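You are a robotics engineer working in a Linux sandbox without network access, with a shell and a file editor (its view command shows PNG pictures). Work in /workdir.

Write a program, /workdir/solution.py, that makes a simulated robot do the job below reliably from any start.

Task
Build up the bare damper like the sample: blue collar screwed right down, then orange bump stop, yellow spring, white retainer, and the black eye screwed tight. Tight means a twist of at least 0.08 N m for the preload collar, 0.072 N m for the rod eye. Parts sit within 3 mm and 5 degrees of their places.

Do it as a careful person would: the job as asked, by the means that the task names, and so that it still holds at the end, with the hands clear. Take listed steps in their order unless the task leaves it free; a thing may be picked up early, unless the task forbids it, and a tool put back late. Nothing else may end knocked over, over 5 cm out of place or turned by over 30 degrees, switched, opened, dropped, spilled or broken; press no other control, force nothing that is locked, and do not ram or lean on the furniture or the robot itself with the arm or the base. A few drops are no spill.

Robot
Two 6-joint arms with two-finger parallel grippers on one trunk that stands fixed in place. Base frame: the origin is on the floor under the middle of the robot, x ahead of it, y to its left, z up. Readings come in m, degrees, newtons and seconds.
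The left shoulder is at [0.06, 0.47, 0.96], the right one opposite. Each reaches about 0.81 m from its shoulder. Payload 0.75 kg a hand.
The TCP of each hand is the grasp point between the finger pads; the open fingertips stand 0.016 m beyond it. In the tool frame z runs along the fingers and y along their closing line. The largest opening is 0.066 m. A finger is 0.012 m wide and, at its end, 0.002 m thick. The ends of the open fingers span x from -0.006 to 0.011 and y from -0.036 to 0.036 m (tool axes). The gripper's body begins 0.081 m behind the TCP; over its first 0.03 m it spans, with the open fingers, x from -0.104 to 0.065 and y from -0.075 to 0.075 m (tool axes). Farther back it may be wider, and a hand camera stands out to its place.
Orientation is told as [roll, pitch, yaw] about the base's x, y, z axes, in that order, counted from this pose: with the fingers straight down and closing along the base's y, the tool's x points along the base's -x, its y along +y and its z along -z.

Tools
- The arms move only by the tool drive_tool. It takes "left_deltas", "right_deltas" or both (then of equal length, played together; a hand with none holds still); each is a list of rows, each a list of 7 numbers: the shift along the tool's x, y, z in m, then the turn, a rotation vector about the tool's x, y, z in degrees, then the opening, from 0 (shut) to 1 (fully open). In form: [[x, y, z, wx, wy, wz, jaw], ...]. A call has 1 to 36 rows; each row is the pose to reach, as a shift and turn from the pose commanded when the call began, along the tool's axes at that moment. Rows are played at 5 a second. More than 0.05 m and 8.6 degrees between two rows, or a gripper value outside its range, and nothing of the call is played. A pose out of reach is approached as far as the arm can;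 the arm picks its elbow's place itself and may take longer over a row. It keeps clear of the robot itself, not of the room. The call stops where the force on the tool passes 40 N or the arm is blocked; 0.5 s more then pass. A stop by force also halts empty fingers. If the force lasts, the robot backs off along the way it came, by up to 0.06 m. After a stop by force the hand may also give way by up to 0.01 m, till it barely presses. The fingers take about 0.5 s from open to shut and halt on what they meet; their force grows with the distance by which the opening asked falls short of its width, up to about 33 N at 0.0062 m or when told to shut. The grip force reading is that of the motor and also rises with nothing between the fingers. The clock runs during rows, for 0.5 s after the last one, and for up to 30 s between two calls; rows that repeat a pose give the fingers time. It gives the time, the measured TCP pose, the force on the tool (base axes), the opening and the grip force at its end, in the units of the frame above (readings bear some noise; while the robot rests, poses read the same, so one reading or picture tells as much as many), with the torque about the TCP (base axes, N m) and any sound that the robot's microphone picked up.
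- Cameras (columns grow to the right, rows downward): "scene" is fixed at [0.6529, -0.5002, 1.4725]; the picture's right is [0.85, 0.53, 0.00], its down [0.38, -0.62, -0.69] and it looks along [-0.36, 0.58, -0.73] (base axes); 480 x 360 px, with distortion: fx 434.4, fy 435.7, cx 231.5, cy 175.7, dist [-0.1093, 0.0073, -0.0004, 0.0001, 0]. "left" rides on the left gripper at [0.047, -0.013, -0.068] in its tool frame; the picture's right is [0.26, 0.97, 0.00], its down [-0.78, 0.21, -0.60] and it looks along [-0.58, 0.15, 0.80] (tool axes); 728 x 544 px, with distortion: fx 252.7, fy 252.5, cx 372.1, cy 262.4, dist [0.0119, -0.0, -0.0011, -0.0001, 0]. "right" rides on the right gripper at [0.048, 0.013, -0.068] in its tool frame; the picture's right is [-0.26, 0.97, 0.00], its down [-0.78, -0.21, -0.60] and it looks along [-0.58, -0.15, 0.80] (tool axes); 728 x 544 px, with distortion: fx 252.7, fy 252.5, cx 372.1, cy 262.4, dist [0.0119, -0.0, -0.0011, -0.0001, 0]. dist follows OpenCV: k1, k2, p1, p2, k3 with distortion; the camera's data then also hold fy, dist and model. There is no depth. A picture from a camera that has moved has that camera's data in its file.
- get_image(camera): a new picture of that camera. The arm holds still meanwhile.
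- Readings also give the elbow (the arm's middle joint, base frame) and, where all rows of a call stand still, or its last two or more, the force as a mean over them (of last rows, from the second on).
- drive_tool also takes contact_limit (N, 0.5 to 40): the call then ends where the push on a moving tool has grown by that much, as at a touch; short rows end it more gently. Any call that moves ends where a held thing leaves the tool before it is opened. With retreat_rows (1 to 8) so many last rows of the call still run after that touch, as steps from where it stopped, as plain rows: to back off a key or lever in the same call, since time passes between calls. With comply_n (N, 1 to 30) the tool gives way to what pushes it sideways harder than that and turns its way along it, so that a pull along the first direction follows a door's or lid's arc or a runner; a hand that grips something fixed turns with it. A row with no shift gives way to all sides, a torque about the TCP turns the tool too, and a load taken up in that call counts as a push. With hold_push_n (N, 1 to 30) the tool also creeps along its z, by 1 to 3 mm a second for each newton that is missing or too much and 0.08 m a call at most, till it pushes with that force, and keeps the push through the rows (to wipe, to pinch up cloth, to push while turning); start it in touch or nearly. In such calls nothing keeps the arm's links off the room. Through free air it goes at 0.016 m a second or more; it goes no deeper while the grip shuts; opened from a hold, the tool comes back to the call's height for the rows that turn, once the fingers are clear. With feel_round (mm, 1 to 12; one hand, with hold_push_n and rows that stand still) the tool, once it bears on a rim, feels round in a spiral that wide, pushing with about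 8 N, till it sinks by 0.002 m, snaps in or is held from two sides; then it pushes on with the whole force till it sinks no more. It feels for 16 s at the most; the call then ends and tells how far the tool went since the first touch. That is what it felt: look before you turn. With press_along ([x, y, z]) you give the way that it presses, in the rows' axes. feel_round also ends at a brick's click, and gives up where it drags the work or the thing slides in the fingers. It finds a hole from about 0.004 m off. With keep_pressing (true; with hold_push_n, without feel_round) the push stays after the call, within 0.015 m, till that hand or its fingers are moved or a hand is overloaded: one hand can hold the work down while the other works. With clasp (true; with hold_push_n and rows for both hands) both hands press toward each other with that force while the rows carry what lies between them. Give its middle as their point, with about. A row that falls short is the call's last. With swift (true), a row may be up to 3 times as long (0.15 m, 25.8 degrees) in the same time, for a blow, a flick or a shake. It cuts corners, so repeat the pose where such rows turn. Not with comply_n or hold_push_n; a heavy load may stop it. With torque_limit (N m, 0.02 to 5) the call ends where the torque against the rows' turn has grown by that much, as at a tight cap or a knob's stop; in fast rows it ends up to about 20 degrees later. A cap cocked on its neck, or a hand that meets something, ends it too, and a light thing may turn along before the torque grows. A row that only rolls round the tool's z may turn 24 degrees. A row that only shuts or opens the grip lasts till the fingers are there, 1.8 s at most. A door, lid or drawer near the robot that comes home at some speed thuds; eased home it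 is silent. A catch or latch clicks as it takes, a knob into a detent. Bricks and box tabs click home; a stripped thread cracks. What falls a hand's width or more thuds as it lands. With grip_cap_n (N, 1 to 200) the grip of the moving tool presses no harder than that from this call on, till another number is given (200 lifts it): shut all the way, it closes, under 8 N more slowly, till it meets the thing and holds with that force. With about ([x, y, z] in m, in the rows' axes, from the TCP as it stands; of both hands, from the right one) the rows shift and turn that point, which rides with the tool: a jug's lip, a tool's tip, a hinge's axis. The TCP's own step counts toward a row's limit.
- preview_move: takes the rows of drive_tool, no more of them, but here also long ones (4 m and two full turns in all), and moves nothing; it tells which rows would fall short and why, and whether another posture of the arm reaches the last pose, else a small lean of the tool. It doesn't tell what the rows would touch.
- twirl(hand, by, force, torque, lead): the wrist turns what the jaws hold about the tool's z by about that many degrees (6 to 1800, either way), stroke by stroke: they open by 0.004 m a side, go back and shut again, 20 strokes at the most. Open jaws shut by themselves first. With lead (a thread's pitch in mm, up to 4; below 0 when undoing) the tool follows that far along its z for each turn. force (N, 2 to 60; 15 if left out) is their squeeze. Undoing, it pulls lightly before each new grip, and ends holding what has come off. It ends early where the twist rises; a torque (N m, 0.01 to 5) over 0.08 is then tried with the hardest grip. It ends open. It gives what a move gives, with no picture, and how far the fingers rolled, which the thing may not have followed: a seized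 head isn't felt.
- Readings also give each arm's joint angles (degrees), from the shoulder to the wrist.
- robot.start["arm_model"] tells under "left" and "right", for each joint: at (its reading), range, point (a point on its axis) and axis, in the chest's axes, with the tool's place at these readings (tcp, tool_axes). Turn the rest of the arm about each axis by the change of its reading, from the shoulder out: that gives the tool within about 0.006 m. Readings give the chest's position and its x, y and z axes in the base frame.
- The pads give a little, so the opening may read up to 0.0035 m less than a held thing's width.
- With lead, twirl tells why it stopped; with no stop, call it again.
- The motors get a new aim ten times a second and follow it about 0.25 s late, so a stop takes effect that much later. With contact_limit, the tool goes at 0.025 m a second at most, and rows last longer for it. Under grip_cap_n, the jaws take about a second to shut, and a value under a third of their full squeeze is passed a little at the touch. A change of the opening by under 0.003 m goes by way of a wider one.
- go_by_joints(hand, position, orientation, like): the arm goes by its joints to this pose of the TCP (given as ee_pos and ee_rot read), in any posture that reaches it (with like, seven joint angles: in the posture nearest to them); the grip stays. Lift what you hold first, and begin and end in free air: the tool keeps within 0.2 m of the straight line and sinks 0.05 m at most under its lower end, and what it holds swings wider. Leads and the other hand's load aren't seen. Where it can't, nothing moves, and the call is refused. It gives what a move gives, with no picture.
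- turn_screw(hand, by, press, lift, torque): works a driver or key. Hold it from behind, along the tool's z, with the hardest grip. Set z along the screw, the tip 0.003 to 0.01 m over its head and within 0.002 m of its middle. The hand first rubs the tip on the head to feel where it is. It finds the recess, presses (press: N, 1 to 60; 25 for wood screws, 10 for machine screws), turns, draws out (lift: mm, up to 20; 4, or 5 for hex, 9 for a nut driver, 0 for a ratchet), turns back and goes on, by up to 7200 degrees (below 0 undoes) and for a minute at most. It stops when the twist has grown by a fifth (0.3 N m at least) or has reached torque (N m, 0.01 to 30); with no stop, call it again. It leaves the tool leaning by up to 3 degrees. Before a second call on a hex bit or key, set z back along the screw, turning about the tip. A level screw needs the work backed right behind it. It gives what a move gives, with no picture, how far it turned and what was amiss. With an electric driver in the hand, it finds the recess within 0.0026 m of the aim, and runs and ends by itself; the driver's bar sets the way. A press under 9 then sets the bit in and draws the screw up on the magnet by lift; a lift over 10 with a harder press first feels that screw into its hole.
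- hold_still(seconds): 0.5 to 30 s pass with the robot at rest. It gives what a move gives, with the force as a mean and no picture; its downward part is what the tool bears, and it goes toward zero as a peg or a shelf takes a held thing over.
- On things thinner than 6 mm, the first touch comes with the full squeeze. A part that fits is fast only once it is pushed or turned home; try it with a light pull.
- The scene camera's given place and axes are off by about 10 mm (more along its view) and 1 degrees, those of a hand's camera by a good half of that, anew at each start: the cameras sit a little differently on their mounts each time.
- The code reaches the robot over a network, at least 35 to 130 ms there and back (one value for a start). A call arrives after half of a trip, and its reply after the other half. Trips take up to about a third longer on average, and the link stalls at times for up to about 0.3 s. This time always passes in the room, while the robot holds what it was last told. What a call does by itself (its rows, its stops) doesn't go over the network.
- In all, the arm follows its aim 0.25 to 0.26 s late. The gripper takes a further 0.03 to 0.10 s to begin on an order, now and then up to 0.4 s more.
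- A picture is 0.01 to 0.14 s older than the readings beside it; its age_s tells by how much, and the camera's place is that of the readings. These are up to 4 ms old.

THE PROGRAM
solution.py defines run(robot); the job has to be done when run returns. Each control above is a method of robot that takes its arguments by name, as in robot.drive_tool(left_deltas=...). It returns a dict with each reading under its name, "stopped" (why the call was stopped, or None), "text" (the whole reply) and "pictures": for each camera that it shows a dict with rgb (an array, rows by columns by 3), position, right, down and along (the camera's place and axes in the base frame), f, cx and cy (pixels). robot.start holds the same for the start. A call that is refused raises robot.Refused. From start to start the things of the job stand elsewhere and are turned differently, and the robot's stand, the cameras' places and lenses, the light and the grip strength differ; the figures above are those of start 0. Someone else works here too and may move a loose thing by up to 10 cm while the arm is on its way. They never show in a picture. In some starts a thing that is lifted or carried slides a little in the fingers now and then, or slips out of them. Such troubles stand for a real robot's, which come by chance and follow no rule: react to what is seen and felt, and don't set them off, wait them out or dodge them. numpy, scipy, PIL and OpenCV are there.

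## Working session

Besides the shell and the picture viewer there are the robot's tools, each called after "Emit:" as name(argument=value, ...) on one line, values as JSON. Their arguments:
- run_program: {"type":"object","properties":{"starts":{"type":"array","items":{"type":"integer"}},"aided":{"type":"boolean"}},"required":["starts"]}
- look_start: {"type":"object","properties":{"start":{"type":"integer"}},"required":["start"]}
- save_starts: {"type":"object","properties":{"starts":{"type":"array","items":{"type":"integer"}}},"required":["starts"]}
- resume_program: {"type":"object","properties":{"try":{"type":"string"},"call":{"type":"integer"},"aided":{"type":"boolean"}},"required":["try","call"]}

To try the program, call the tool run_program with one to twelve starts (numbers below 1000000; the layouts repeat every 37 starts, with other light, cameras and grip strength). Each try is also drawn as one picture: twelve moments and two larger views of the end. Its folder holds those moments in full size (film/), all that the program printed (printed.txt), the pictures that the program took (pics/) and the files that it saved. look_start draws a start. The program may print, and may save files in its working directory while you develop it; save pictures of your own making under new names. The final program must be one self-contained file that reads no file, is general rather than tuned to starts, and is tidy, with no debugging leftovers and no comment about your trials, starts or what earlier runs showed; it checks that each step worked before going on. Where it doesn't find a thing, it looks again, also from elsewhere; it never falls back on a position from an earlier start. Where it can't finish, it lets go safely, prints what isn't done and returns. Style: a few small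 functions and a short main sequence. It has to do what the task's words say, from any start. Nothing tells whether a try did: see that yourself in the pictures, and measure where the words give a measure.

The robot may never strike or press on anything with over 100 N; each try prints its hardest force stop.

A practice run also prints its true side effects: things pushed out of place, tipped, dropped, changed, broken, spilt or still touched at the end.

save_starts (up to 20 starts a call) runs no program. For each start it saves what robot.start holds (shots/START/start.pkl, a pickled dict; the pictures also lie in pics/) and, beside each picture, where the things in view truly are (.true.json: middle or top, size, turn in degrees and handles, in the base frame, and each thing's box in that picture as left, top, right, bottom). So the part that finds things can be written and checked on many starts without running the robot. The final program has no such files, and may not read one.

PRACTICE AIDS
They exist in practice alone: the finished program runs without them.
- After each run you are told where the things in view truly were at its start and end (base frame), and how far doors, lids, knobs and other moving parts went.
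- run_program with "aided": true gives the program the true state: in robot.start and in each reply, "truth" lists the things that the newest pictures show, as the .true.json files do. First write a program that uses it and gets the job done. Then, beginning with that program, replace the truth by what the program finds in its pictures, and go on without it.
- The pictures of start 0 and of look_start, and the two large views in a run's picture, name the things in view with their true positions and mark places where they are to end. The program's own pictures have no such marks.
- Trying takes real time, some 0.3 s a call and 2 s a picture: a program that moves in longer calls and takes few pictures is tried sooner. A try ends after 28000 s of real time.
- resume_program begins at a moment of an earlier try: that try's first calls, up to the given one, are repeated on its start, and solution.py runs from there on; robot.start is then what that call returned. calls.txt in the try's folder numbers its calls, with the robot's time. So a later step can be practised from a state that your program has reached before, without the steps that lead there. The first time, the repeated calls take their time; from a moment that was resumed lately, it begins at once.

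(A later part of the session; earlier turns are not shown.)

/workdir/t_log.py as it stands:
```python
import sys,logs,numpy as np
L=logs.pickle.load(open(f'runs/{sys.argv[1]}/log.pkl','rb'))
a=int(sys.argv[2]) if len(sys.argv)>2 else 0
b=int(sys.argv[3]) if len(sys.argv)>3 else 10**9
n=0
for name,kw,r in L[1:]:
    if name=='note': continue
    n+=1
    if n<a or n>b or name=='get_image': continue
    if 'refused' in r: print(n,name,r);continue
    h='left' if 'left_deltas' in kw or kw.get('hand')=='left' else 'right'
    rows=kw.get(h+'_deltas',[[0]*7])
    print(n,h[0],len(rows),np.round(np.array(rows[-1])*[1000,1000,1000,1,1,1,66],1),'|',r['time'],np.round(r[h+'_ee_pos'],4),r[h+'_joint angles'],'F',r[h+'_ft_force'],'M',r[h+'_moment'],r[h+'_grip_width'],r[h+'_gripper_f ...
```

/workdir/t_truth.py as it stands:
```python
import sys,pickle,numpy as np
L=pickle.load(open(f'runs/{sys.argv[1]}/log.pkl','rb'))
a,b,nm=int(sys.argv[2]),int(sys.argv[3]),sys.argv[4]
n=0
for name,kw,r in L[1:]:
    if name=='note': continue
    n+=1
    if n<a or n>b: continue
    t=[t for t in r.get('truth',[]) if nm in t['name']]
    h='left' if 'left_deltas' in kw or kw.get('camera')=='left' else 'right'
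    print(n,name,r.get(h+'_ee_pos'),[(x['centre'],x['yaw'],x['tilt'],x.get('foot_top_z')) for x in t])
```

```bash
cd /workdir; python t_log.py 027_start23 283 345 | cut -c1-200 | sed 's/  */ /g' | awk 'NR<=8 || NR>=9' | head -64; python t_truth.py 027_start23 300 338 retainer | cut -c1-110 | awk 'NR%3==0'
```

```text
283 l 21 [ -93. -158.6 31.7 -39.5 -14.2 -73.5 66. ] | 563.3 [0.291 0.24 0.965] [47.2, -23.3, 0.0, 140.4, -9.0, 25.4, 8.9] F [6.6, -5.9, 0.4] M [0.23, 0.23, 0.04] 0.0659 0.0 
285 l 11 [ 42.2 83.2 -136.2 -14. 34.7 -40.1 66. ] | 571.0 [0.258 0.381 1.049] [26.2, -29.1, 0.0, 119.5, -2.1, 86.4, 23.6] F [-5.8, 1.8, -6.1] M [-0.11, -0.33, -0.02] 0.0659 0.0 
286 r 1 [-0.4 -0.1 0.5 -0.2 0. -0.5 66. ] | 571.9 [ 0.245 -0.386 1.054] [23.3, -28.6, 0.0, 118.4, 1.1, 91.7, 26.3] F [-0.6, -0.3, -0.2] M [-0.09, -0.02, -0.06] 0.0657 0.1 
287 r 15 [-211.9 161.7 99.8 1.9 -5.3 29.7 66. ] | 575.7 [ 0.461 -0.236 0.947] [31.9, 22.5, 0.0, 80.5, -3.8, 76.6, 65.0] F [-10.0, -6.2, -2.9] M [0.23, -0.18, 0.02] 0.0657 0.0 
288 r 9 [ 4.2 -1. 105.9 0.5 0.1 0.5 66. ] | 578.1 [ 0.464 -0.237 0.845] [31.5, 30.0, 0.0, 89.0, -4.3, 60.5, 66.4] F [0.7, 1.3, 3.0] M [-0.08, 0.25, 0.0] 0.0657 0.1 
290 r 12 [ 0.9 0.8 48.9 0.1 -0.1 0.2 49.6] | 581.3 [ 0.466 -0.237 0.797] [31.4, 35.2, 0.0, 90.3, -4.6, 54.0, 67.2] F [1.9, 1.9, 3.4] M [-0.1, 0.23, -0.05] 0.0499 0.1 
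291 r 3 [-1.6 -1.4 0.5 0.1 0. 0.3 49.6] | 582.5 [ 0.467 -0.239 0.796] [31.2, 35.3, 0.0, 90.4, -4.6, 53.9, 67.2] F [1.4, 1.4, 3.8] M [-0.06, 0.29, -0.07] 0.0499 0.0 
293 r 6 [ 4.9 2.1 20. -0.1 -0.2 -0.7 49.6] | 584.5 [ 0.465 -0.238 0.775] [31.5, 37.6, 0.0, 90.8, -5.3, 51.3, 67.8] F [1.5, 0.5, 3.5] M [-0.11, 0.29, -0.01] 0.0499 0.1 
294 r 3 [-2.6 -2. 0.6 0.1 0.1 0.4 49.6] | 585.7 [ 0.465 -0.239 0.774] [31.4, 37.7, 0.0, 90.9, -5.3, 51.1, 67.7] F [2.2, 1.2, 3.5] M [-0.12, 0.23, -0.07] 0.0499 0.0 
296 r 3 [-4.1 7.1 2.1 -0.6 -0.3 0.2 49.6] | 587.1 [ 0.469 -0.239 0.77 ] [31.2, 38.7, 0.0, 90.0, -5.4, 51.1, 68.0] F [-8.3, -3.8, 2.6] M [-0.15, 0.22, -0.03] 0.0499 0.0 
297 r 3 [ 6.6 -6.1 4.7 1.1 0.5 -0.5 49.6] | 588.3 [ 0.467 -0.24 0.768] [31.2, 38.8, 0.0, 90.4, -5.4, 51.0, 67.8] F [4.1, 0.5, 4.8] M [0.02, 0.18, -0.1] 0.0498 0.1 
298 r 2 [ 0. 0. -0. -0. 0. -0. 0.] | 589.5 [ 0.466 -0.24 0.768] [31.3, 38.8, 0.0, 90.4, -5.4, 51.1, 67.8] F [-1.6, -1.3, 3.5] M [0.23, -0.24, 0.03] 0.0306 31.9 
299 r 9 [ -5.2 5.5 -41. -1.4 -0.4 0. 0. ] | 591.9 [ 0.463 -0.24 0.786] [31.5, 37.0, 0.0, 89.6, -5.0, 55.0, 67.5] F [1.9, 1.2, -5.2] M [0.06, -0.26, 0.06] 0.0306 32.2 
301 r 8 [ -7.6 -9.4 -159.6 -0.3 0.1 -0.1 0. ] | 594.3 [ 0.462 -0.242 0.946] [31.4, 23.4, 0.0, 79.4, -4.3, 78.6, 65.2] F [0.9, 0.7, -5.4] M [0.08, -0.26, 0.0] 0.0306 31.1 
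302 r 18 [197.9 -68.3 0.2 -7. -1. -84.5 0. ] | 598.6 [ 0.26 -0.19 0.944] [54.7, -0.7, 0.0, 113.7, -0.5, 63.7, 3.3] F [6.4, 8.5, -0.4] M [-0.19, 0.17, -0.07] 0.0306 32.5 
303 r 11 [ 10.6 -2.6 155.5 0.4 1.9 0.7 0. ] | 601.4 [ 0.264 -0.186 0.8 ] [54.5, 17.0, 0.0, 123.0, -0.5, 36.6, 3.5] F [0.0, 1.6, 4.9] M [-0.16, 0.2, -0.02] 0.0306 32.1 
304 r 8 [ 2.2 -0.4 23.8 0.2 0.3 -0.3 0. ] | 603.6 [ 0.264 -0.188 0.775] [54.5, 21.0, 0.0, 123.4, -1.3, 32.7, 4.0] F [-0.5, 0.8, 4.5] M [-0.23, 0.17, -0.02] 0.0306 31.6 
305 r 8 [ 0.1 1.4 8. -0.3 -0.1 0. 0. ] | 605.8 [ 0.266 -0.187 0.773] [54.4, 21.4, 0.0, 123.5, -1.2, 31.5, 3.9] F [-0.8, -2.6, 17.1] M [-0.2, 0.37, -0.05] 0.0306 32.5 
306 r 2 [ 0. 0. 0. 0. 0. 0. 45.6] | 607.0 [ 0.264 -0.188 0.768] [54.4, 22.1, 0.0, 123.5, -1.2, 31.4, 3.9] F [-0.6, 0.6, 7.2] M [-0.12, 0.23, 0.03] 0.0456 0.0 
307 r 18 [ -11.6 -1. -190.1 -0.2 -1.9 -0.3 45.6] | 611.3 [ 0.263 -0.191 0.943] [54.3, 0.2, 0.0, 112.8, -0.6, 64.5, 2.8] F [0.8, 0.5, -6.2] M [0.17, -0.21, 0.05] 0.0456 0.1 
308 r 1 [ 1.6 -1.6 -0.1 0.2 0.5 0. 66. ] | 613.0 [ 0.262 -0.191 0.944] [54.4, 0.1, 0.0, 112.7, -0.6, 64.9, 2.9] F [-0.4, 0.5, -6.3] M [0.26, -0.13, -0.04] 0.0657 0.0 
309 r 10 [ 7.1 -0.1 12. 12. -18.6 44.6 66. ] | 615.6 [ 0.262 -0.195 0.946] [66.0, -6.2, 0.0, 123.5, -27.0, 53.4, 74.3] F [0.7, 0.4, 2.5] M [0.22, 0.03, 0.06] 0.0657 0.1 
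310 r 9 [39.7 3.6 93.9 0.1 -0.6 -0. 66. ] | 618.0 [ 0.264 -0.191 0.845] [66.3, 7.5, 0.0, 130.6, -39.1, 36.3, 91.0] F [-1.0, 1.2, 4.1] M [-0.25, 0.01, -0.14] 0.0657 0.0 
312 r 11 [12.3 -0.6 43.5 -0.2 -0.6 0.4 49.6] | 621.0 [ 0.272 -0.192 0.799] [65.3, 15.7, 0.0, 132.0, -51.5, 29.1, 104.6] F [-0.4, 1.9, 4.7] M [-0.24, -0.05, -0.16] 0.0499 0.0 
313 r 3 [ 2.5 1.3 -0.8 -0.1 0. -0.5 49.6] | 622.2 [ 0.27 -0.192 0.799] [65.7, 15.7, 0.0, 132.1, -51.5, 29.1, 104.7] F [0.7, 0.4, 3.9] M [-0.07, -0.05, -0.07] 0.0499 0.1 
315 r 6 [ 4.8 1.9 19.3 -0.3 -0.4 0.3 49.6] | 623.6 [ 0.272 -0.19 0.793] [65.4, 17.0, 0.0, 132.2, -54.9, 27.9, 108.0] F [-1.3, 1.2, 6.3] M [-0.22, 0.24, -0.11] 0.0499 0.2 
316 r 3 [ 7.2 2.6 11.4 1.1 0.8 -1. 49.6] | 624.4 [ 0.272 -0.19 0.793] [65.4, 17.0, 0.0, 132.2, -54.9, 27.9, 108.1] F [-1.0, 1.4, 7.3] M [-0.22, 0.39, -0.13] 0.0499 0.0 
317 r 3 [11.4 -5.2 13.1 1.9 1.3 -1.2 49.6] | 625.2 [ 0.272 -0.19 0.792] [65.4, 17.0, 0.0, 132.2, -54.9, 27.8, 108.2] F [-0.7, 0.5, 7.5] M [-0.22, 0.33, -0.19] 0.0499 0.1 
318 r 3 [11.4 -5.4 13.1 1.9 1.3 -1.2 49.6] | 626.0 [ 0.272 -0.19 0.792] [65.4, 17.0, 0.0, 132.2, -54.9, 27.8, 108.3] F [-0.9, 0.6, 7.2] M [-0.23, 0.42, -0.16] 0.0499 0.0 
319 r 3 [11.3 -5.2 13.1 1.9 1.3 -1.2 49.6] | 626.9 [ 0.272 -0.19 0.792] [65.4, 17.1, 0.0, 132.2, -54.9, 27.8, 108.4] F [-0.8, 0.2, 8.6] M [-0.22, 0.48, -0.25] 0.0499 0.1 
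320 r 3 [11.3 -5.2 13. 1.9 1.2 -1.2 49.6] | 627.7 [ 0.272 -0.19 0.792] [65.4, 17.1, 0.0, 132.2, -54.9, 27.8, 108.4] F [-0.9, 1.5, 8.2] M [-0.25, 0.51, -0.25] 0.0499 0.1 
321 r 3 [11.2 -5.3 13.1 1.9 1.2 -1.2 49.6] | 628.5 [ 0.272 -0.19 0.792] [65.4, 17.1, 0.0, 132.2, -54.9, 27.8, 108.4] F [-1.2, 0.8, 8.3] M [-0.25, 0.54, -0.23] 0.0499 0.1 
322 r 3 [11.2 -5.4 13.1 1.9 1.2 -1.2 49.6] | 629.3 [ 0.272 -0.19 0.792] [65.4, 17.1, 0.0, 132.2, -54.9, 27.8, 108.4] F [-0.8, 1.1, 8.6] M [-0.24, 0.57, -0.17] 0.0499 0.0 
323 r 3 [11.1 -5.5 13.3 1.9 1.2 -1.1 49.6] | 630.1 [ 0.272 -0.19 0.792] [65.4, 17.1, 0.0, 132.2, -54.9, 27.8, 108.4] F [-1.5, 1.5, 8.0] M [-0.26, 0.58, -0.25] 0.0499 0.1 
324 r 3 [11.1 -5.5 13.4 1.9 1.2 -1.1 49.6] | 630.9 [ 0.272 -0.19 0.792] [65.4, 17.1, 0.0, 132.2, -54.9, 27.8, 108.4] F [-0.7, 1.0, 8.9] M [-0.23, 0.57, -0.23] 0.0499 0.0 
325 r 3 [11.2 -5.6 13.4 1.9 1.2 -1.1 49.6] | 631.7 [ 0.272 -0.19 0.792] [65.4, 17.1, 0.0, 132.2, -54.9, 27.7, 108.4] F [0.2, 0.8, 9.3] M [-0.26, 0.59, -0.22] 0.0499 0.2 
327 r 3 [14.9 -6.5 19.8 2.6 1.6 -1.5 49.6] | 632.7 [ 0.272 -0.19 0.792] [65.3, 17.1, 0.0, 132.2, -54.9, 27.7, 108.4] F [-0.4, 1.1, 8.3] M [-0.21, 0.62, -0.21] 0.0499 0.0 
328 r 3 [16.7 -9. 20.4 2.9 1.8 -1.6 49.6] | 633.5 [ 0.272 -0.191 0.792] [65.3, 17.1, 0.0, 132.2, -54.9, 27.7, 108.4] F [-0.4, 1.1, 8.0] M [-0.16, 0.66, -0.18] 0.0499 0.1 
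329 r 3 [16.7 -9.1 20.5 2.9 1.8 -1.6 49.6] | 634.4 [ 0.272 -0.191 0.792] [65.3, 17.1, 0.0, 132.2, -54.9, 27.7, 108.4] F [-0.5, 0.3, 7.7] M [-0.17, 0.66, -0.17] 0.0499 0.0 
330 r 3 [16.7 -9.3 20.6 2.9 1.8 -1.6 49.6] | 635.2 [ 0.272 -0.191 0.792] [65.3, 17.1, 0.0, 132.2, -54.9, 27.7, 108.4] F [-0.6, 1.7, 8.5] M [-0.12, 0.66, -0.18] 0.0499 0.0 
331 r 3 [16.8 -9.4 20.7 2.9 1.7 -1.6 49.6] | 636.0 [ 0.272 -0.191 0.792] [65.3, 17.1, 0.0, 132.2, -55.0, 27.7, 108.4] F [0.4, 0.5, 9.0] M [-0.14, 0.67, -0.15] 0.0499 0.0 
332 r 3 [16.9 -9.7 20.9 2.9 1.7 -1.6 49.6] | 636.8 [ 0.272 -0.191 0.792] [65.3, 17.1, 0.0, 132.2, -55.0, 27.7, 108.4] F [0.1, 0.5, 8.7] M [-0.14, 0.7, -0.17] 0.0499 0.0 
333 r 3 [16.9 -9.8 21.1 2.9 1.7 -1.6 49.6] | 637.6 [ 0.272 -0.191 0.792] [65.3, 17.1, 0.0, 132.2, -55.0, 27.7, 108.4] F [-0.1, 0.1, 8.3] M [-0.15, 0.69, -0.15] 0.0499 0.0 
334 r 3 [ 16.9 -10. 21.1 2.9 1.7 -1.6 49.6] | 638.4 [ 0.272 -0.191 0.792] [65.3, 17.1, 0.0, 132.2, -55.0, 27.7, 108.4] F [-0.8, 0.8, 9.0] M [-0.16, 0.72, -0.2] 0.0499 0.1 
335 r 3 [ 17. -10.2 21.3 2.9 1.7 -1.5 49.6] | 639.2 [ 0.272 -0.191 0.792] [65.3, 17.1, 0.0, 132.2, -55.0, 27.7, 108.4] F [0.1, 0.2, 8.8] M [-0.11, 0.7, -0.14] 0.0499 0.1 
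336 r 3 [ 17.1 -10.4 21.4 2.9 1.7 -1.5 49.6] | 640.0 [ 0.272 -0.191 0.792] [65.3, 17.1, 0.0, 132.2, -55.0, 27.7, 108.4] F [-0.6, 0.7, 8.7] M [-0.1, 0.73, -0.17] 0.0499 0.0 
337 r 2 [-0. 0. -0. 0. -0. 0. 0.] | 641.3 [ 0.272 -0.191 0.792] [65.3, 17.1, 0.0, 132.2, -55.0, 27.7, 108.5] F [1.1, -1.9, 7.3] M [0.18, 0.78, 0.04] 0.0 25.0 
338 r 2 [-0. 0. -0. 0. -0. 0. 16.] | 642.5 [ 0.272 -0.191 0.792] [65.3, 17.1, 0.0, 132.2, -55.0, 27.8, 108.4] F [1.4, -2.7, 6.9] M [0.2, 0.8, 0.06] 0.0159 0.1 
339 r 27 [-133.9 -220.1 -580.8 -57.3 -35.4 26.6 16. ] | 648.7 [ 0.16 -0.414 1.37 ] [64.9, -67.2, 0.0, 99.2, -21.8, 64.4, 66.8] F [3.0, 2.4, -4.0] M [0.17, -0.18, -0.01] 0.0159 0.0 
340 drive_tool {'refused': 'row 27 steps farther than a row can; nothing moved'}
341 r 36 [ 104.2 -23.3 -218.3 17.2 -30.8 -19.9 66. ] | 651.5 [-0.001 -0.783 1.35 ] [65.7, -104.0, 0.0, 78.0, -22.9, 70.8, 63.8] F [0.2, 3.7, 1.6] M [0.17, -0.2, 0.01] 0.066 0.0 
342 r 22 [ 62.1 -156.2 192.5 -8.1 61.8 20. 66. ] | 652.3 [-0. -0.784 1.35 ] [65.8, -104.0, 0.0, 77.8, -23.0, 70.8, 63.7] F [1.9, 5.5, 1.2] M [0.16, -0.16, 0.03] 0.066 0.0 
302 drive_tool [0.2601, -0.1901, 0.9444] [([0.256, -0.186, 0.931], -125.0, 1, [0.926, 0.935])]
305 drive_tool [0.2657, -0.1867, 0.7727] [([0.262, -0.184, 0.755], -126.0, 1, [0.75, 0.759])]
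308 drive_tool [0.2624, -0.1908, 0.9437] [([0.262, -0.184, 0.754], -126.0, 0, [0.75, 0.759])]
311 get_image None [([0.262, -0.184, 0.754], -126.0, 0, [0.75, 0.759])]
314 get_image None [([0.262, -0.184, 0.754], -126.0, 0, [0.75, 0.759])]
317 drive_tool [0.2722, -0.1901, 0.7925] [([0.262, -0.184, 0.754], -126.0, 0, [0.75, 0.759])]
320 drive_tool [0.2721, -0.1903, 0.7922] [([0.262, -0.184, 0.754], -126.0, 0, [0.75, 0.759])]
323 drive_tool [0.2717, -0.1904, 0.7921] [([0.262, -0.184, 0.754], -126.0, 0, [0.75, 0.759])]
326 get_image None [([0.262, -0.184, 0.754], -126.0, 0, [0.75, 0.759])]
329 drive_tool [0.2718, -0.1905, 0.7919] [([0.262, -0.184, 0.754], -126.0, 0, [0.75, 0.759])]
332 drive_tool [0.2718, -0.1905, 0.7919] [([0.262, -0.184, 0.754], -126.0, 0, [0.75, 0.759])]
335 drive_tool [0.2718, -0.1905, 0.7918] [([0.262, -0.184, 0.754], -126.0, 0, [0.75, 0.759])]
338 drive_tool [0.272, -0.1906, 0.7919] [([0.262, -0.184, 0.754], -126.0, 0, [0.75, 0.759])]
```

```bash
cd /workdir; ls; wc -l src/*.py
```

```text
__pycache__
ba.py
build.py
cal.pkl
dev.py
dev_solution.py
ed.py
final.py
fitstand.py
harness.py
kin.py
lib.py
logs.py
montage.py
off.py
pics
rec.py
replay.py
runs
sfm.py
shots
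solution.py
src
start0
survey.pkl
survey_x.pkl
t_back.py
t_band.py
t_cal.py
t_col.py
t_dims.py
t_dump.py
t_epi.py
t_epi2.py
t_ext.py
t_find.py
t_finger.py
t_hand.py
t_hand2.py
t_lag.py
t_lag2.py
t_log.py
t_look.py
t_look2.py
t_mem.py
t_ortho.py
t_plan.py
t_plan2.py
t_rel.py
t_rel2.py
t_ret.py
t_ret2.py
t_ret3.py
t_rod.py
t_rod2.py
t_sight.py
t_slide.py
t_spring.py
t_stock.py
t_survey.py
t_tau.py
t_tau2.py
t_tmp.py
t_truth.py
t_v.py
view
   60 src/10_geometry.py
  182 src/20_arm.py
  163 src/30_view.py
  165 src/40_calibration.py
  219 src/50_parts.py
   79 src/60_plan.py
  209 src/70_hold.py
  246 src/80_job.py
 1323 total
```

```bash
cd /workdir; cat src/10_geometry.py src/20_arm.py src/30_view.py
```

```text
"""Builds up the bare damper: collar, bump stop, spring, retainer and rod eye."""
import itertools
from contextlib import suppress

import cv2
import numpy as np
from scipy import ndimage
from scipy.optimize import least_squares, minimize
from scipy.spatial.transform import Rotation

TABLE = 0.75
OPENING = 0.066
UP = np.array([0.0, 0.0, 1.0])
deg = np.radians


class Failed(Exception):
    """A step that could not be done."""


# ---------------------------------------------------------------- geometry

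def turn(vector):
    return Rotation.from_rotvec(vector).as_matrix()


def pose(position=(0, 0, 0), rotation=np.eye(3)):
    T = np.tile(np.eye(4), np.shape(rotation)[:-2] + (1, 1))
    T[..., :3, :3], T[..., :3, 3] = rotation, position
    return T


def step(six):
    """The pose for a shift and a rotation vector."""
    return pose(six[:3], turn(six[3:]))


def gap(A, B):
    """Shift and rotation vector that lead from pose B to pose A."""
    return np.r_[A[:3, 3] - B[:3, 3], Rotation.from_matrix(A[:3, :3] @ B[:3, :3].T).as_rotvec()]


def carry(T, points):
    return np.asarray(points) @ T[:3, :3].T + T[:3, 3]


def attitude(roll, pitch, yaw):
    """Tool axes for angles in degrees, counted as the robot counts them."""
    return Rotation.from_euler("xyz", [roll, pitch, yaw], degrees=True).as_matrix() * [-1, 1, -1]


def yaw_of(T):
    return np.arctan2(-T[0, 1], T[1, 1])


def unit(v):
    return v / np.linalg.norm(v, axis=-1, keepdims=True)


inv, norm = np.linalg.inv, np.linalg.norm


# ---------------------------------------------------------------- arms

JOINTS = [0, 1, 3, 4, 5, 6]
SLACK = deg([0.12, 0.8, 0.35, 0.15, 0.2, 0.2])  # about how far a joint's aim must lead before it moves
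TRUST = np.array([0.7, 1, 0.4, 0.4, 0.4, 0.4])  # how much one reading tells of that
NUDGE = deg([0.03, 0.1, 0.08])                  # least change of aim for a joint that sticks


class Arm:
    """One arm: kinematics, the errors found in its readings, and friction-aware motion."""

    def __init__(self, robot, name):
        self.robot, self.name, self.side = robot, name, 1 if name == "left" else -1
        start = robot.start
        model = start["arm_model"][name]
        chest = pose(start["chest position"], np.array(start["chest axes"]).T)
        self.zero, self.limits = deg(model["at"])[JOINTS], deg(model["range"])[JOINTS]
        self.points = carry(chest, model["point"])[JOINTS]
        self.axes = unit(np.array(model["axis"])[JOINTS] @ chest[:3, :3].T)
        self.home = chest @ pose(model["tcp"], Rotation.from_matrix(np.array(model["tool_axes"]).T).as_matrix())
        self.upper, self.fore = norm(self.points[[2, 4]] - self.points[[1, 2]], axis=1)
        self.errors = np.zeros(12)              # six joint offsets, then the camera's seat
        self.band = np.array([-SLACK, SLACK])   # aim minus reading at which a joint gives way, back and forth
        self.lead = np.zeros(6)                 # where in that band the aim lies, from -1 to 1
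        self.outline = None
        self.read(start)
        self.aim, self.jaw = self.q.copy(), min(self.width, OPENING)

    def links(self, q):
        T = np.eye(4)
        for i in range(6):
            R = turn(np.multiply.outer(q[..., i] - self.zero[i], self.axes[i]))
            T = T @ pose(self.points[i] - R @ self.points[i], R)
            yield T

    def fk(self, q):
        return list(self.links(q))[-1] @ self.home

    def jacobian(self, q):
        links = np.array(list(self.links(q)))
        axes = np.einsum("nij,nj->ni", links[:, :3, :3], self.axes)
        points = np.einsum("nij,nj->ni", links[:, :3, :3], self.points) + links[:, :3, 3]
        T = links[-1] @ self.home
        return T, np.c_[np.cross(axes, T[:3, 3] - points), axes].T

    def ik(self, T, seed):
        """The joint readings at which the tool truly has pose T."""
        q = seed + self.errors[:6]
        for _ in range(40):
            now, J = self.jacobian(q)
            error = gap(T, now)
            if abs(error).max() < 1e-5:
                break
            change = np.linalg.solve(J.T @ J + 1e-6 * np.eye(6), J.T @ error)
            q = q + change * min(1, 0.3 / abs(change).max())
            q[2] = max(q[2], deg(18))
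        return q - self.errors[:6]

    def wrist(self, T):
        """The wrist's offset from the shoulder at a tool pose."""
        return T[:3, 3] - T[:3, 2] * norm(self.home[:3, 3] - self.points[4]) - self.points[1]

    def heading(self, place):
        return np.arctan2(*(place - self.points[1])[1::-1])

    def overreach(self, T):
        """By how much a tool pose lies too far out, for a bent elbow and a shoulder short of its stop."""
        slope = np.arccos((self.points[2, 2] - self.points[1, 2]) / self.upper)
        lowest = slope + self.limits[1, 1] + self.errors[1] - self.zero[1] - deg(2.5)
        out, up = self.upper * np.array([np.sin(lowest), np.cos(lowest)])
        wrist = self.wrist(T)
        beyond = norm(wrist[:2]) - out - np.sqrt(max(0, self.fore ** 2 - min(0, wrist[2] - up) ** 2))
        return max(beyond, norm(wrist) - 0.985 * (self.upper + self.fore))

    def bent(self, T):
        """True if the wrist is well bent at a tool pose; a straight one would spin."""
        wrist = self.wrist(T)
        along = (wrist @ wrist + self.upper ** 2 - self.fore ** 2) / (2 * norm(wrist))
        upward = unit(UP - wrist * wrist[2] / (wrist @ wrist))
        elbow = along * unit(wrist) + np.sqrt(max(0, self.upper ** 2 - along ** 2)) * upward
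        return unit(wrist - elbow) @ T[:3, 2] < np.cos(deg(17))

    def drawn_in(self, T):
        """The pose, drawn toward the shoulder as far as needed to reach it."""
        for _ in range(3):
            T = pose(-max(0, self.overreach(T)) * unit(self.wrist(T) * [1, 1, 0])) @ T
        return T

    def read(self, reply):
        """Takes in a reply; the tool's position sharpens the rounded joint angles."""
        q = deg(reply[self.name + "_joint angles"])[JOINTS]
        T, J = self.jacobian(q)
        self.q = q + np.linalg.pinv(J[:3]) @ (reply[self.name + "_ee_pos"] - T[:3, 3])
        self.width, self.reply = reply[self.name + "_grip_width"], reply

    @property
    def tool(self):
        return self.fk(self.q + self.errors[:6])

    def lag(self, lead):
        return self.band.mean(axis=0) + lead * (self.band[1] - self.band[0]) / 2

    def drive(self, aims, jaw=None, free=True, **options):
        """Plays joint aims as rows; in free air it learns the friction from them."""
        self.jaw = self.jaw if jaw is None else float(np.clip(jaw, 0, OPENING))
        steps = inv(self.fk(self.aim)) @ self.fk(np.array(aims))
        turns = Rotation.from_matrix(steps[:, :3, :3]).as_rotvec(degrees=True)
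        rows = np.c_[steps[:, :3, 3], turns, np.full(len(aims), self.jaw / OPENING)]
        before = self.q
        self.read(self.robot.drive_tool(**{self.name + "_deltas": rows.tolist()}, **options))
        self.aim = aims[-1].copy()
        if self.reply["stopped"]:
            self.aim = self.q.copy()
            if "left the tool" in self.reply["stopped"]:
                raise Failed("it slipped out of the fingers")
            if "torque_limit" not in options:
                raise Failed("the hand met something")
        elif free:
            for edge, way in zip(self.band, (-1, 1)):
                miss = self.aim - self.q - edge
                slid = (way * self.lead > 0.99) & (way * (self.q - before) > deg(0.08))
                edge += TRUST * miss * (slid | (way * miss > 0))
            self.band = self.lag(0) + np.outer((-1, 1), np.maximum(self.lag(1) - self.lag(0), SLACK / 2))
        return self.reply

    def follow(self, poses, jaw=None, rest=0, **options):
        """Leads the tool through true poses, each joint's aim ahead by its friction."""
        q, last, rows = self.q, self.aim, []
        for T in poses:
            previous, q = q, self.ik(T, q)
            self.lead = np.clip(self.lead + 4 * (q - previous) / SLACK, -1, 1)
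            aim = q + self.lag(self.lead)
            size = gap(self.fk(aim), self.fk(last))
            count = int(max(norm(size[:3]) / 0.045, norm(size[3:]) / deg(8), abs(aim - last).max() / deg(16))) + 1
            rows += list(np.linspace(last, aim, count + 1)[1:])
            last = aim
        rows += [last] * rest
        for i in range(0, len(rows), 36):
            if self.drive(rows[i:i + 36], jaw, **options)["stopped"]:
                break
        return self.reply

    def move(self, T, pace=0.03, **options):
        """Goes straight to a true pose, by at most `pace` metres a row, easing in and out."""
        start = self.tool
        spin = self.twist(T) - self.twist(start)
        way = gap(pose(T[:3, 3], turn(-spin * UP) @ T[:3, :3]), start)
        count = int(1.5 * max(norm(way[:3]) / pace, np.hypot(spin, norm(way[3:])) / deg(8))) + 1
        poses = [pose(start[:3, 3] + s * way[:3], turn(s * spin * UP) @ turn(s * way[3:]) @ start[:3, :3])
                 for s in (1 - np.cos(np.linspace(0, np.pi, count + 1)[1:])) / 2]
        return self.follow([self.drawn_in(T) for T in poses[:-1]] + poses[-1:], **options)

    def twist(self, T):
        """The tool's yaw, counted so that the wrist need not pass its stop between two such values."""
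        heading = self.heading(T[:3, 3])
        return heading + (yaw_of(T) - heading + np.pi) % (2 * np.pi) - np.pi

    def settle(self, place, point=(0, 0, 0), within=(0.0007, 0.001), tries=10, free=True):
        """Brings a point of the tool to a place, sideways and in height, by the three big joints."""
        for _ in range(tries):
            T, J = self.jacobian(self.q + self.errors[:6])
            error = place - carry(T, point)
            if norm(error[:2]) < within[0] and abs(error[2]) < within[1]:
                return True
            J = J[:3, :3] + np.cross(J[3:, :3].T, T[:3, :3] @ point).T
            change = np.zeros(6)
            for joints in ([0, 2], [0, 1, 2]):
                change[joints] = np.linalg.lstsq((J.T * [1, 1, within[0] / within[1] * 0.5])[joints].T,
                                                 error * [1, 1, within[0] / within[1] * 0.5])[0]
                if abs(error - J @ change[:3])[2] < 0.8 * within[1]:
                    break
            needed = norm(J[:2] * change[:3], axis=0) / within[0] + abs(J[2] * change[:3]) / within[1] > 0.35
            way, aim = np.sign(change[:3]) * needed, self.aim.copy()
            self.lead[:3] = np.where(needed, way, self.lead[:3])
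            aim[:3] += way * np.maximum(way * (self.q + change + self.lag(self.lead) - aim)[:3], NUDGE)
            self.drive([aim] * 3, free=free)
        return False

    def grip(self, jaw, **options):
        return self.drive([self.aim] * 2, jaw, free=False, **options)


# ---------------------------------------------------------------- pictures

# Finger outline as the hand's camera sees it (mm, tool axes, y from the pad): outer edge, tip, back edge.
FINGER = np.array([[17.5, 13.2, -20], [9.4, -0.2, 16], [7, -0.2, 16], [-1.1, -0.2, 16], [-15.5, 3.8, -25]]) / 1000


class View:
    """A picture from a hand's camera, placed by the arm's present calibration."""

    def __init__(self, arm, picture=None):
        picture = picture or arm.robot.get_image(camera=arm.name)["pictures"][arm.name]
        axes = Rotation.from_matrix(np.array([picture["right"], picture["down"], picture["along"]]).T)
        self.arm, self.q, self.width = arm, arm.q, arm.width
        self.seat = inv(arm.fk(arm.q)) @ pose(picture["position"], axes.as_matrix())
        self.focus, self.centre = np.array([picture["f"], picture["fy"]]), np.array([picture["cx"], picture["cy"]])
        self.dist = np.array(picture["dist"], float)
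        self.rgb = np.array(picture["rgb"], np.uint8)
        upper = self.rgb[:self.rgb.shape[0] // 2:2, ::2].reshape(-1, 3)
        self.white = np.median(upper[upper[:, 2] >= np.percentile(upper[:, 2], 60)], axis=0).astype(np.float32)

    @property
    def colour(self):
        return self.rgb / self.white

    @property
    def linear(self):
        """Proportional to the light, so that blur does not shift edges."""
        return cv2.LUT(self.rgb, (np.arange(256, dtype=np.float32)[:, None, None] / self.white) ** 2.2)

    @property
    def tool(self):
        return self.arm.fk(self.q + self.arm.errors[:6])

    @property
    def mount(self):
        return self.seat @ step(self.arm.errors[6:])

    @property
    def camera(self):
        return self.tool @ self.mount

    def pixels(self, points, camera=None):
        """Where points show; `camera` is the camera's pose in their frame (the base frame if left out)."""
        p = carry(inv(self.camera if camera is None else camera), points)
        x, y = np.moveaxis(p[..., :2] / np.maximum(p[..., 2:], 0.004), -1, 0)
        k1, k2, p1, p2, _ = self.dist
        r2 = np.minimum(x * x + y * y, 4)
        radial = 1 + k1 * r2 + k2 * r2 * r2
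        bend = np.stack([2 * p1 * x * y + p2 * (r2 + 2 * x * x), p1 * (r2 + 2 * y * y) + 2 * p2 * x * y], -1)
        return (np.stack([x, y], -1) * radial[..., None] + bend * (r2 < 4)[..., None]) * self.focus + self.centre

    def rays(self, pixels):
        """Unit rays, in the camera's axes, through pixels."""
        flat = cv2.undistortPoints(((pixels - self.centre) / self.focus).reshape(-1, 1, 2), np.eye(3), self.dist)
        return unit(np.c_[flat[:, 0], np.ones(len(flat))])

    def free(self, held=False):
        """True where no finger covers the picture, or could cover a thing that is held."""
        mask = np.ones(self.rgb.shape[:2], np.uint8)
        tip = np.array([[x, y, 0.0165] for x in (-0.002, 0.009) for y in (-0.0005, 0.002)])
        far = np.array([[x, y, -0.02] for x in (-0.015, 0.02) for y in (0, 0.014)])
        for side in (1, -1):
            if held and side * self.mount[1, 3] < self.width / 2:
                continue
            near, back = (self.pixels((p + [0, self.width / 2, 0]) * [1, side, 1], self.mount) for p in (tip, far))
            hull = cv2.convexHull(np.r_[near, near + 10 * (back - near)].round().astype(np.int32))
            cv2.fillConvexPoly(mask, hull, 0)
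        return cv2.erode(mask, np.ones((3, 3))) > 0


def sample(image, pixels, outside=np.nan):
    """Interpolated values of an image at an array of pixels."""
    flat = np.asarray(pixels, np.float32).reshape(pixels.shape[0], -1, 2)
    values = cv2.remap(np.asarray(image, np.float32), flat, None, cv2.INTER_LINEAR, borderValue=(outside,) * 4)
    return values.reshape(pixels.shape[:-1] + image.shape[2:])


def top_view(views, grid, height):
    """The median colour, over the views, of a grid of places at one height over the table."""
    points = np.dstack([grid, np.full(grid.shape[:2], TABLE + height)]).astype(np.float32)
    layers = np.empty((len(views),) + points.shape, np.float16)
    for view, layer in zip(views, layers):
        pixels = np.vstack([view.pixels(strip) for strip in np.array_split(points, 8)])
        layer[:] = sample(np.where(view.free()[..., None], view.colour, np.nan), pixels)
        layer[norm(points - view.camera[:3, 3], axis=-1) > 0.5] = np.nan
    layers.sort(axis=0)
    count = sum(np.isfinite(layer) for layer in layers)[None]
    return np.nan_to_num(np.take_along_axis(layers, count // 2 % len(views), axis=0)[0]).astype(np.float32)


def circle(radius, height, angles):
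    """Points and tangents of a level circle."""
    c, s = np.cos(angles), np.sin(angles)
    return np.c_[radius * c, radius * s, height + 0 * c, -s, c, 0 * c]


def segment(a, b, count):
    """Points and tangents of a straight edge, its ends left out."""
    return np.c_[np.linspace(a, b, count + 2)[1:-1], np.tile(unit(np.subtract(b, a)), (count, 1))]


def flanks(radius, low, high, eye, count):
    """The two outlines of an upright cylinder; seen from the eye, each runs with the cylinder on its left."""
    edges = []
    for side in (1, -1):
        angle = np.arctan2(eye[1], eye[0]) + side * np.arccos(min(1, radius / norm(eye[:2])))
        x, y = radius * np.cos(angle), radius * np.sin(angle)
        edges.append(segment(*[(x, y, low), (x, y, high)][::side], count))
    return np.vstack(edges)


def hidden(points, eye, cylinders):
    """True for points that one of the upright cylinders (radius, low, high) hides from the eye."""
    way, covered = eye - points, np.zeros(len(points), bool)
    nearest = -(points[:, :2] * way[:, :2]).sum(1) / (way[:, :2] ** 2).sum(1)
    for radius, low, high in cylinders:
        first, last = np.clip(np.sort([(z - points[:, 2]) / way[:, 2] for z in (low, high)], axis=0), 0, 1)
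        closest = points[:, :2] + way[:, :2] * np.clip(nearest, first, last)[:, None]
        covered |= (last - first > 0.002) & (norm(closest, axis=1) < radius - 0.0002)
    return covered


def edge_pixels(view, camera, edges):
    """The pixels of edge points and the normals there, which point to the edge's left."""
    pixels = view.pixels(edges[:, :3], camera)
    along = unit(view.pixels(edges[:, :3] + 1e-4 * edges[:, 3:], camera) - pixels + 1e-9)
    return pixels, along[:, ::-1] * [1, -1]


def find_edges(view, camera, edges, reach, image, free):
    """Seeks the strongest edge across each model edge. Gives rows of point, pixel, normal and weight."""
    pixels, normals = edge_pixels(view, camera, edges)
    along = normals[:, ::-1] * [-1, 1]
    offsets = np.arange(-reach - 1.5, reach + 1.6, 0.25)
    probes = pixels[:, None] + offsets[:, None] * normals[:, None]
    profile = np.mean([sample(image, probes + k * along[:, None], 0) for k in (-1, 0, 1)], axis=0)
    slope = 4 * ndimage.gaussian_filter1d(profile, 2.5, axis=1, order=1)
    slope = norm(slope, axis=2) / 3 ** 0.5 if slope.ndim == 3 else slope
    peaks = (slope[:, 1:-1] >= slope[:, :-2]) & (slope[:, 1:-1] > slope[:, 2:])
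    best = (peaks * slope[:, 1:-1] * np.exp(-(offsets[1:-1] / reach) ** 2)).argmax(axis=1) + 1
    a, b, c = (slope[np.arange(len(best)), best + k] for k in (-1, 0, 1))
    shift = offsets[best] + 0.125 * (a - c) / np.minimum(a - 2 * b + c, -1e-9)
    found = pixels + shift[:, None] * normals
    good = (b > 0.012) & (abs(shift) < reach) & (np.minimum(sample(free, found, 0), sample(free, pixels, 0)) > 0.99)
    return np.c_[edges[:, :3], found, normals, np.minimum(b / 0.08, 1)][good]


def misfit(view, camera, found):
    """How far, in pixels, the model's edge points lie across the edges that were found for them."""
    return ((view.pixels(found[:, :3], camera) - found[:, 3:5]) * found[:, 5:7]).sum(axis=1)


def soften(residuals, scale):
    """Residuals whose squares grow ever more slowly beyond `scale`."""
    return np.sign(residuals) * np.sqrt(np.log1p((residuals / scale) ** 2))


def refine(residuals, start, spread, steps=8):
    """Least squares from a first guess whose entries may be off by about `spread`."""
    return start + least_squares(lambda change: residuals(start + change), 0 * start, x_scale=spread,
                                 max_nfev=steps, ftol=1e-3).x
```

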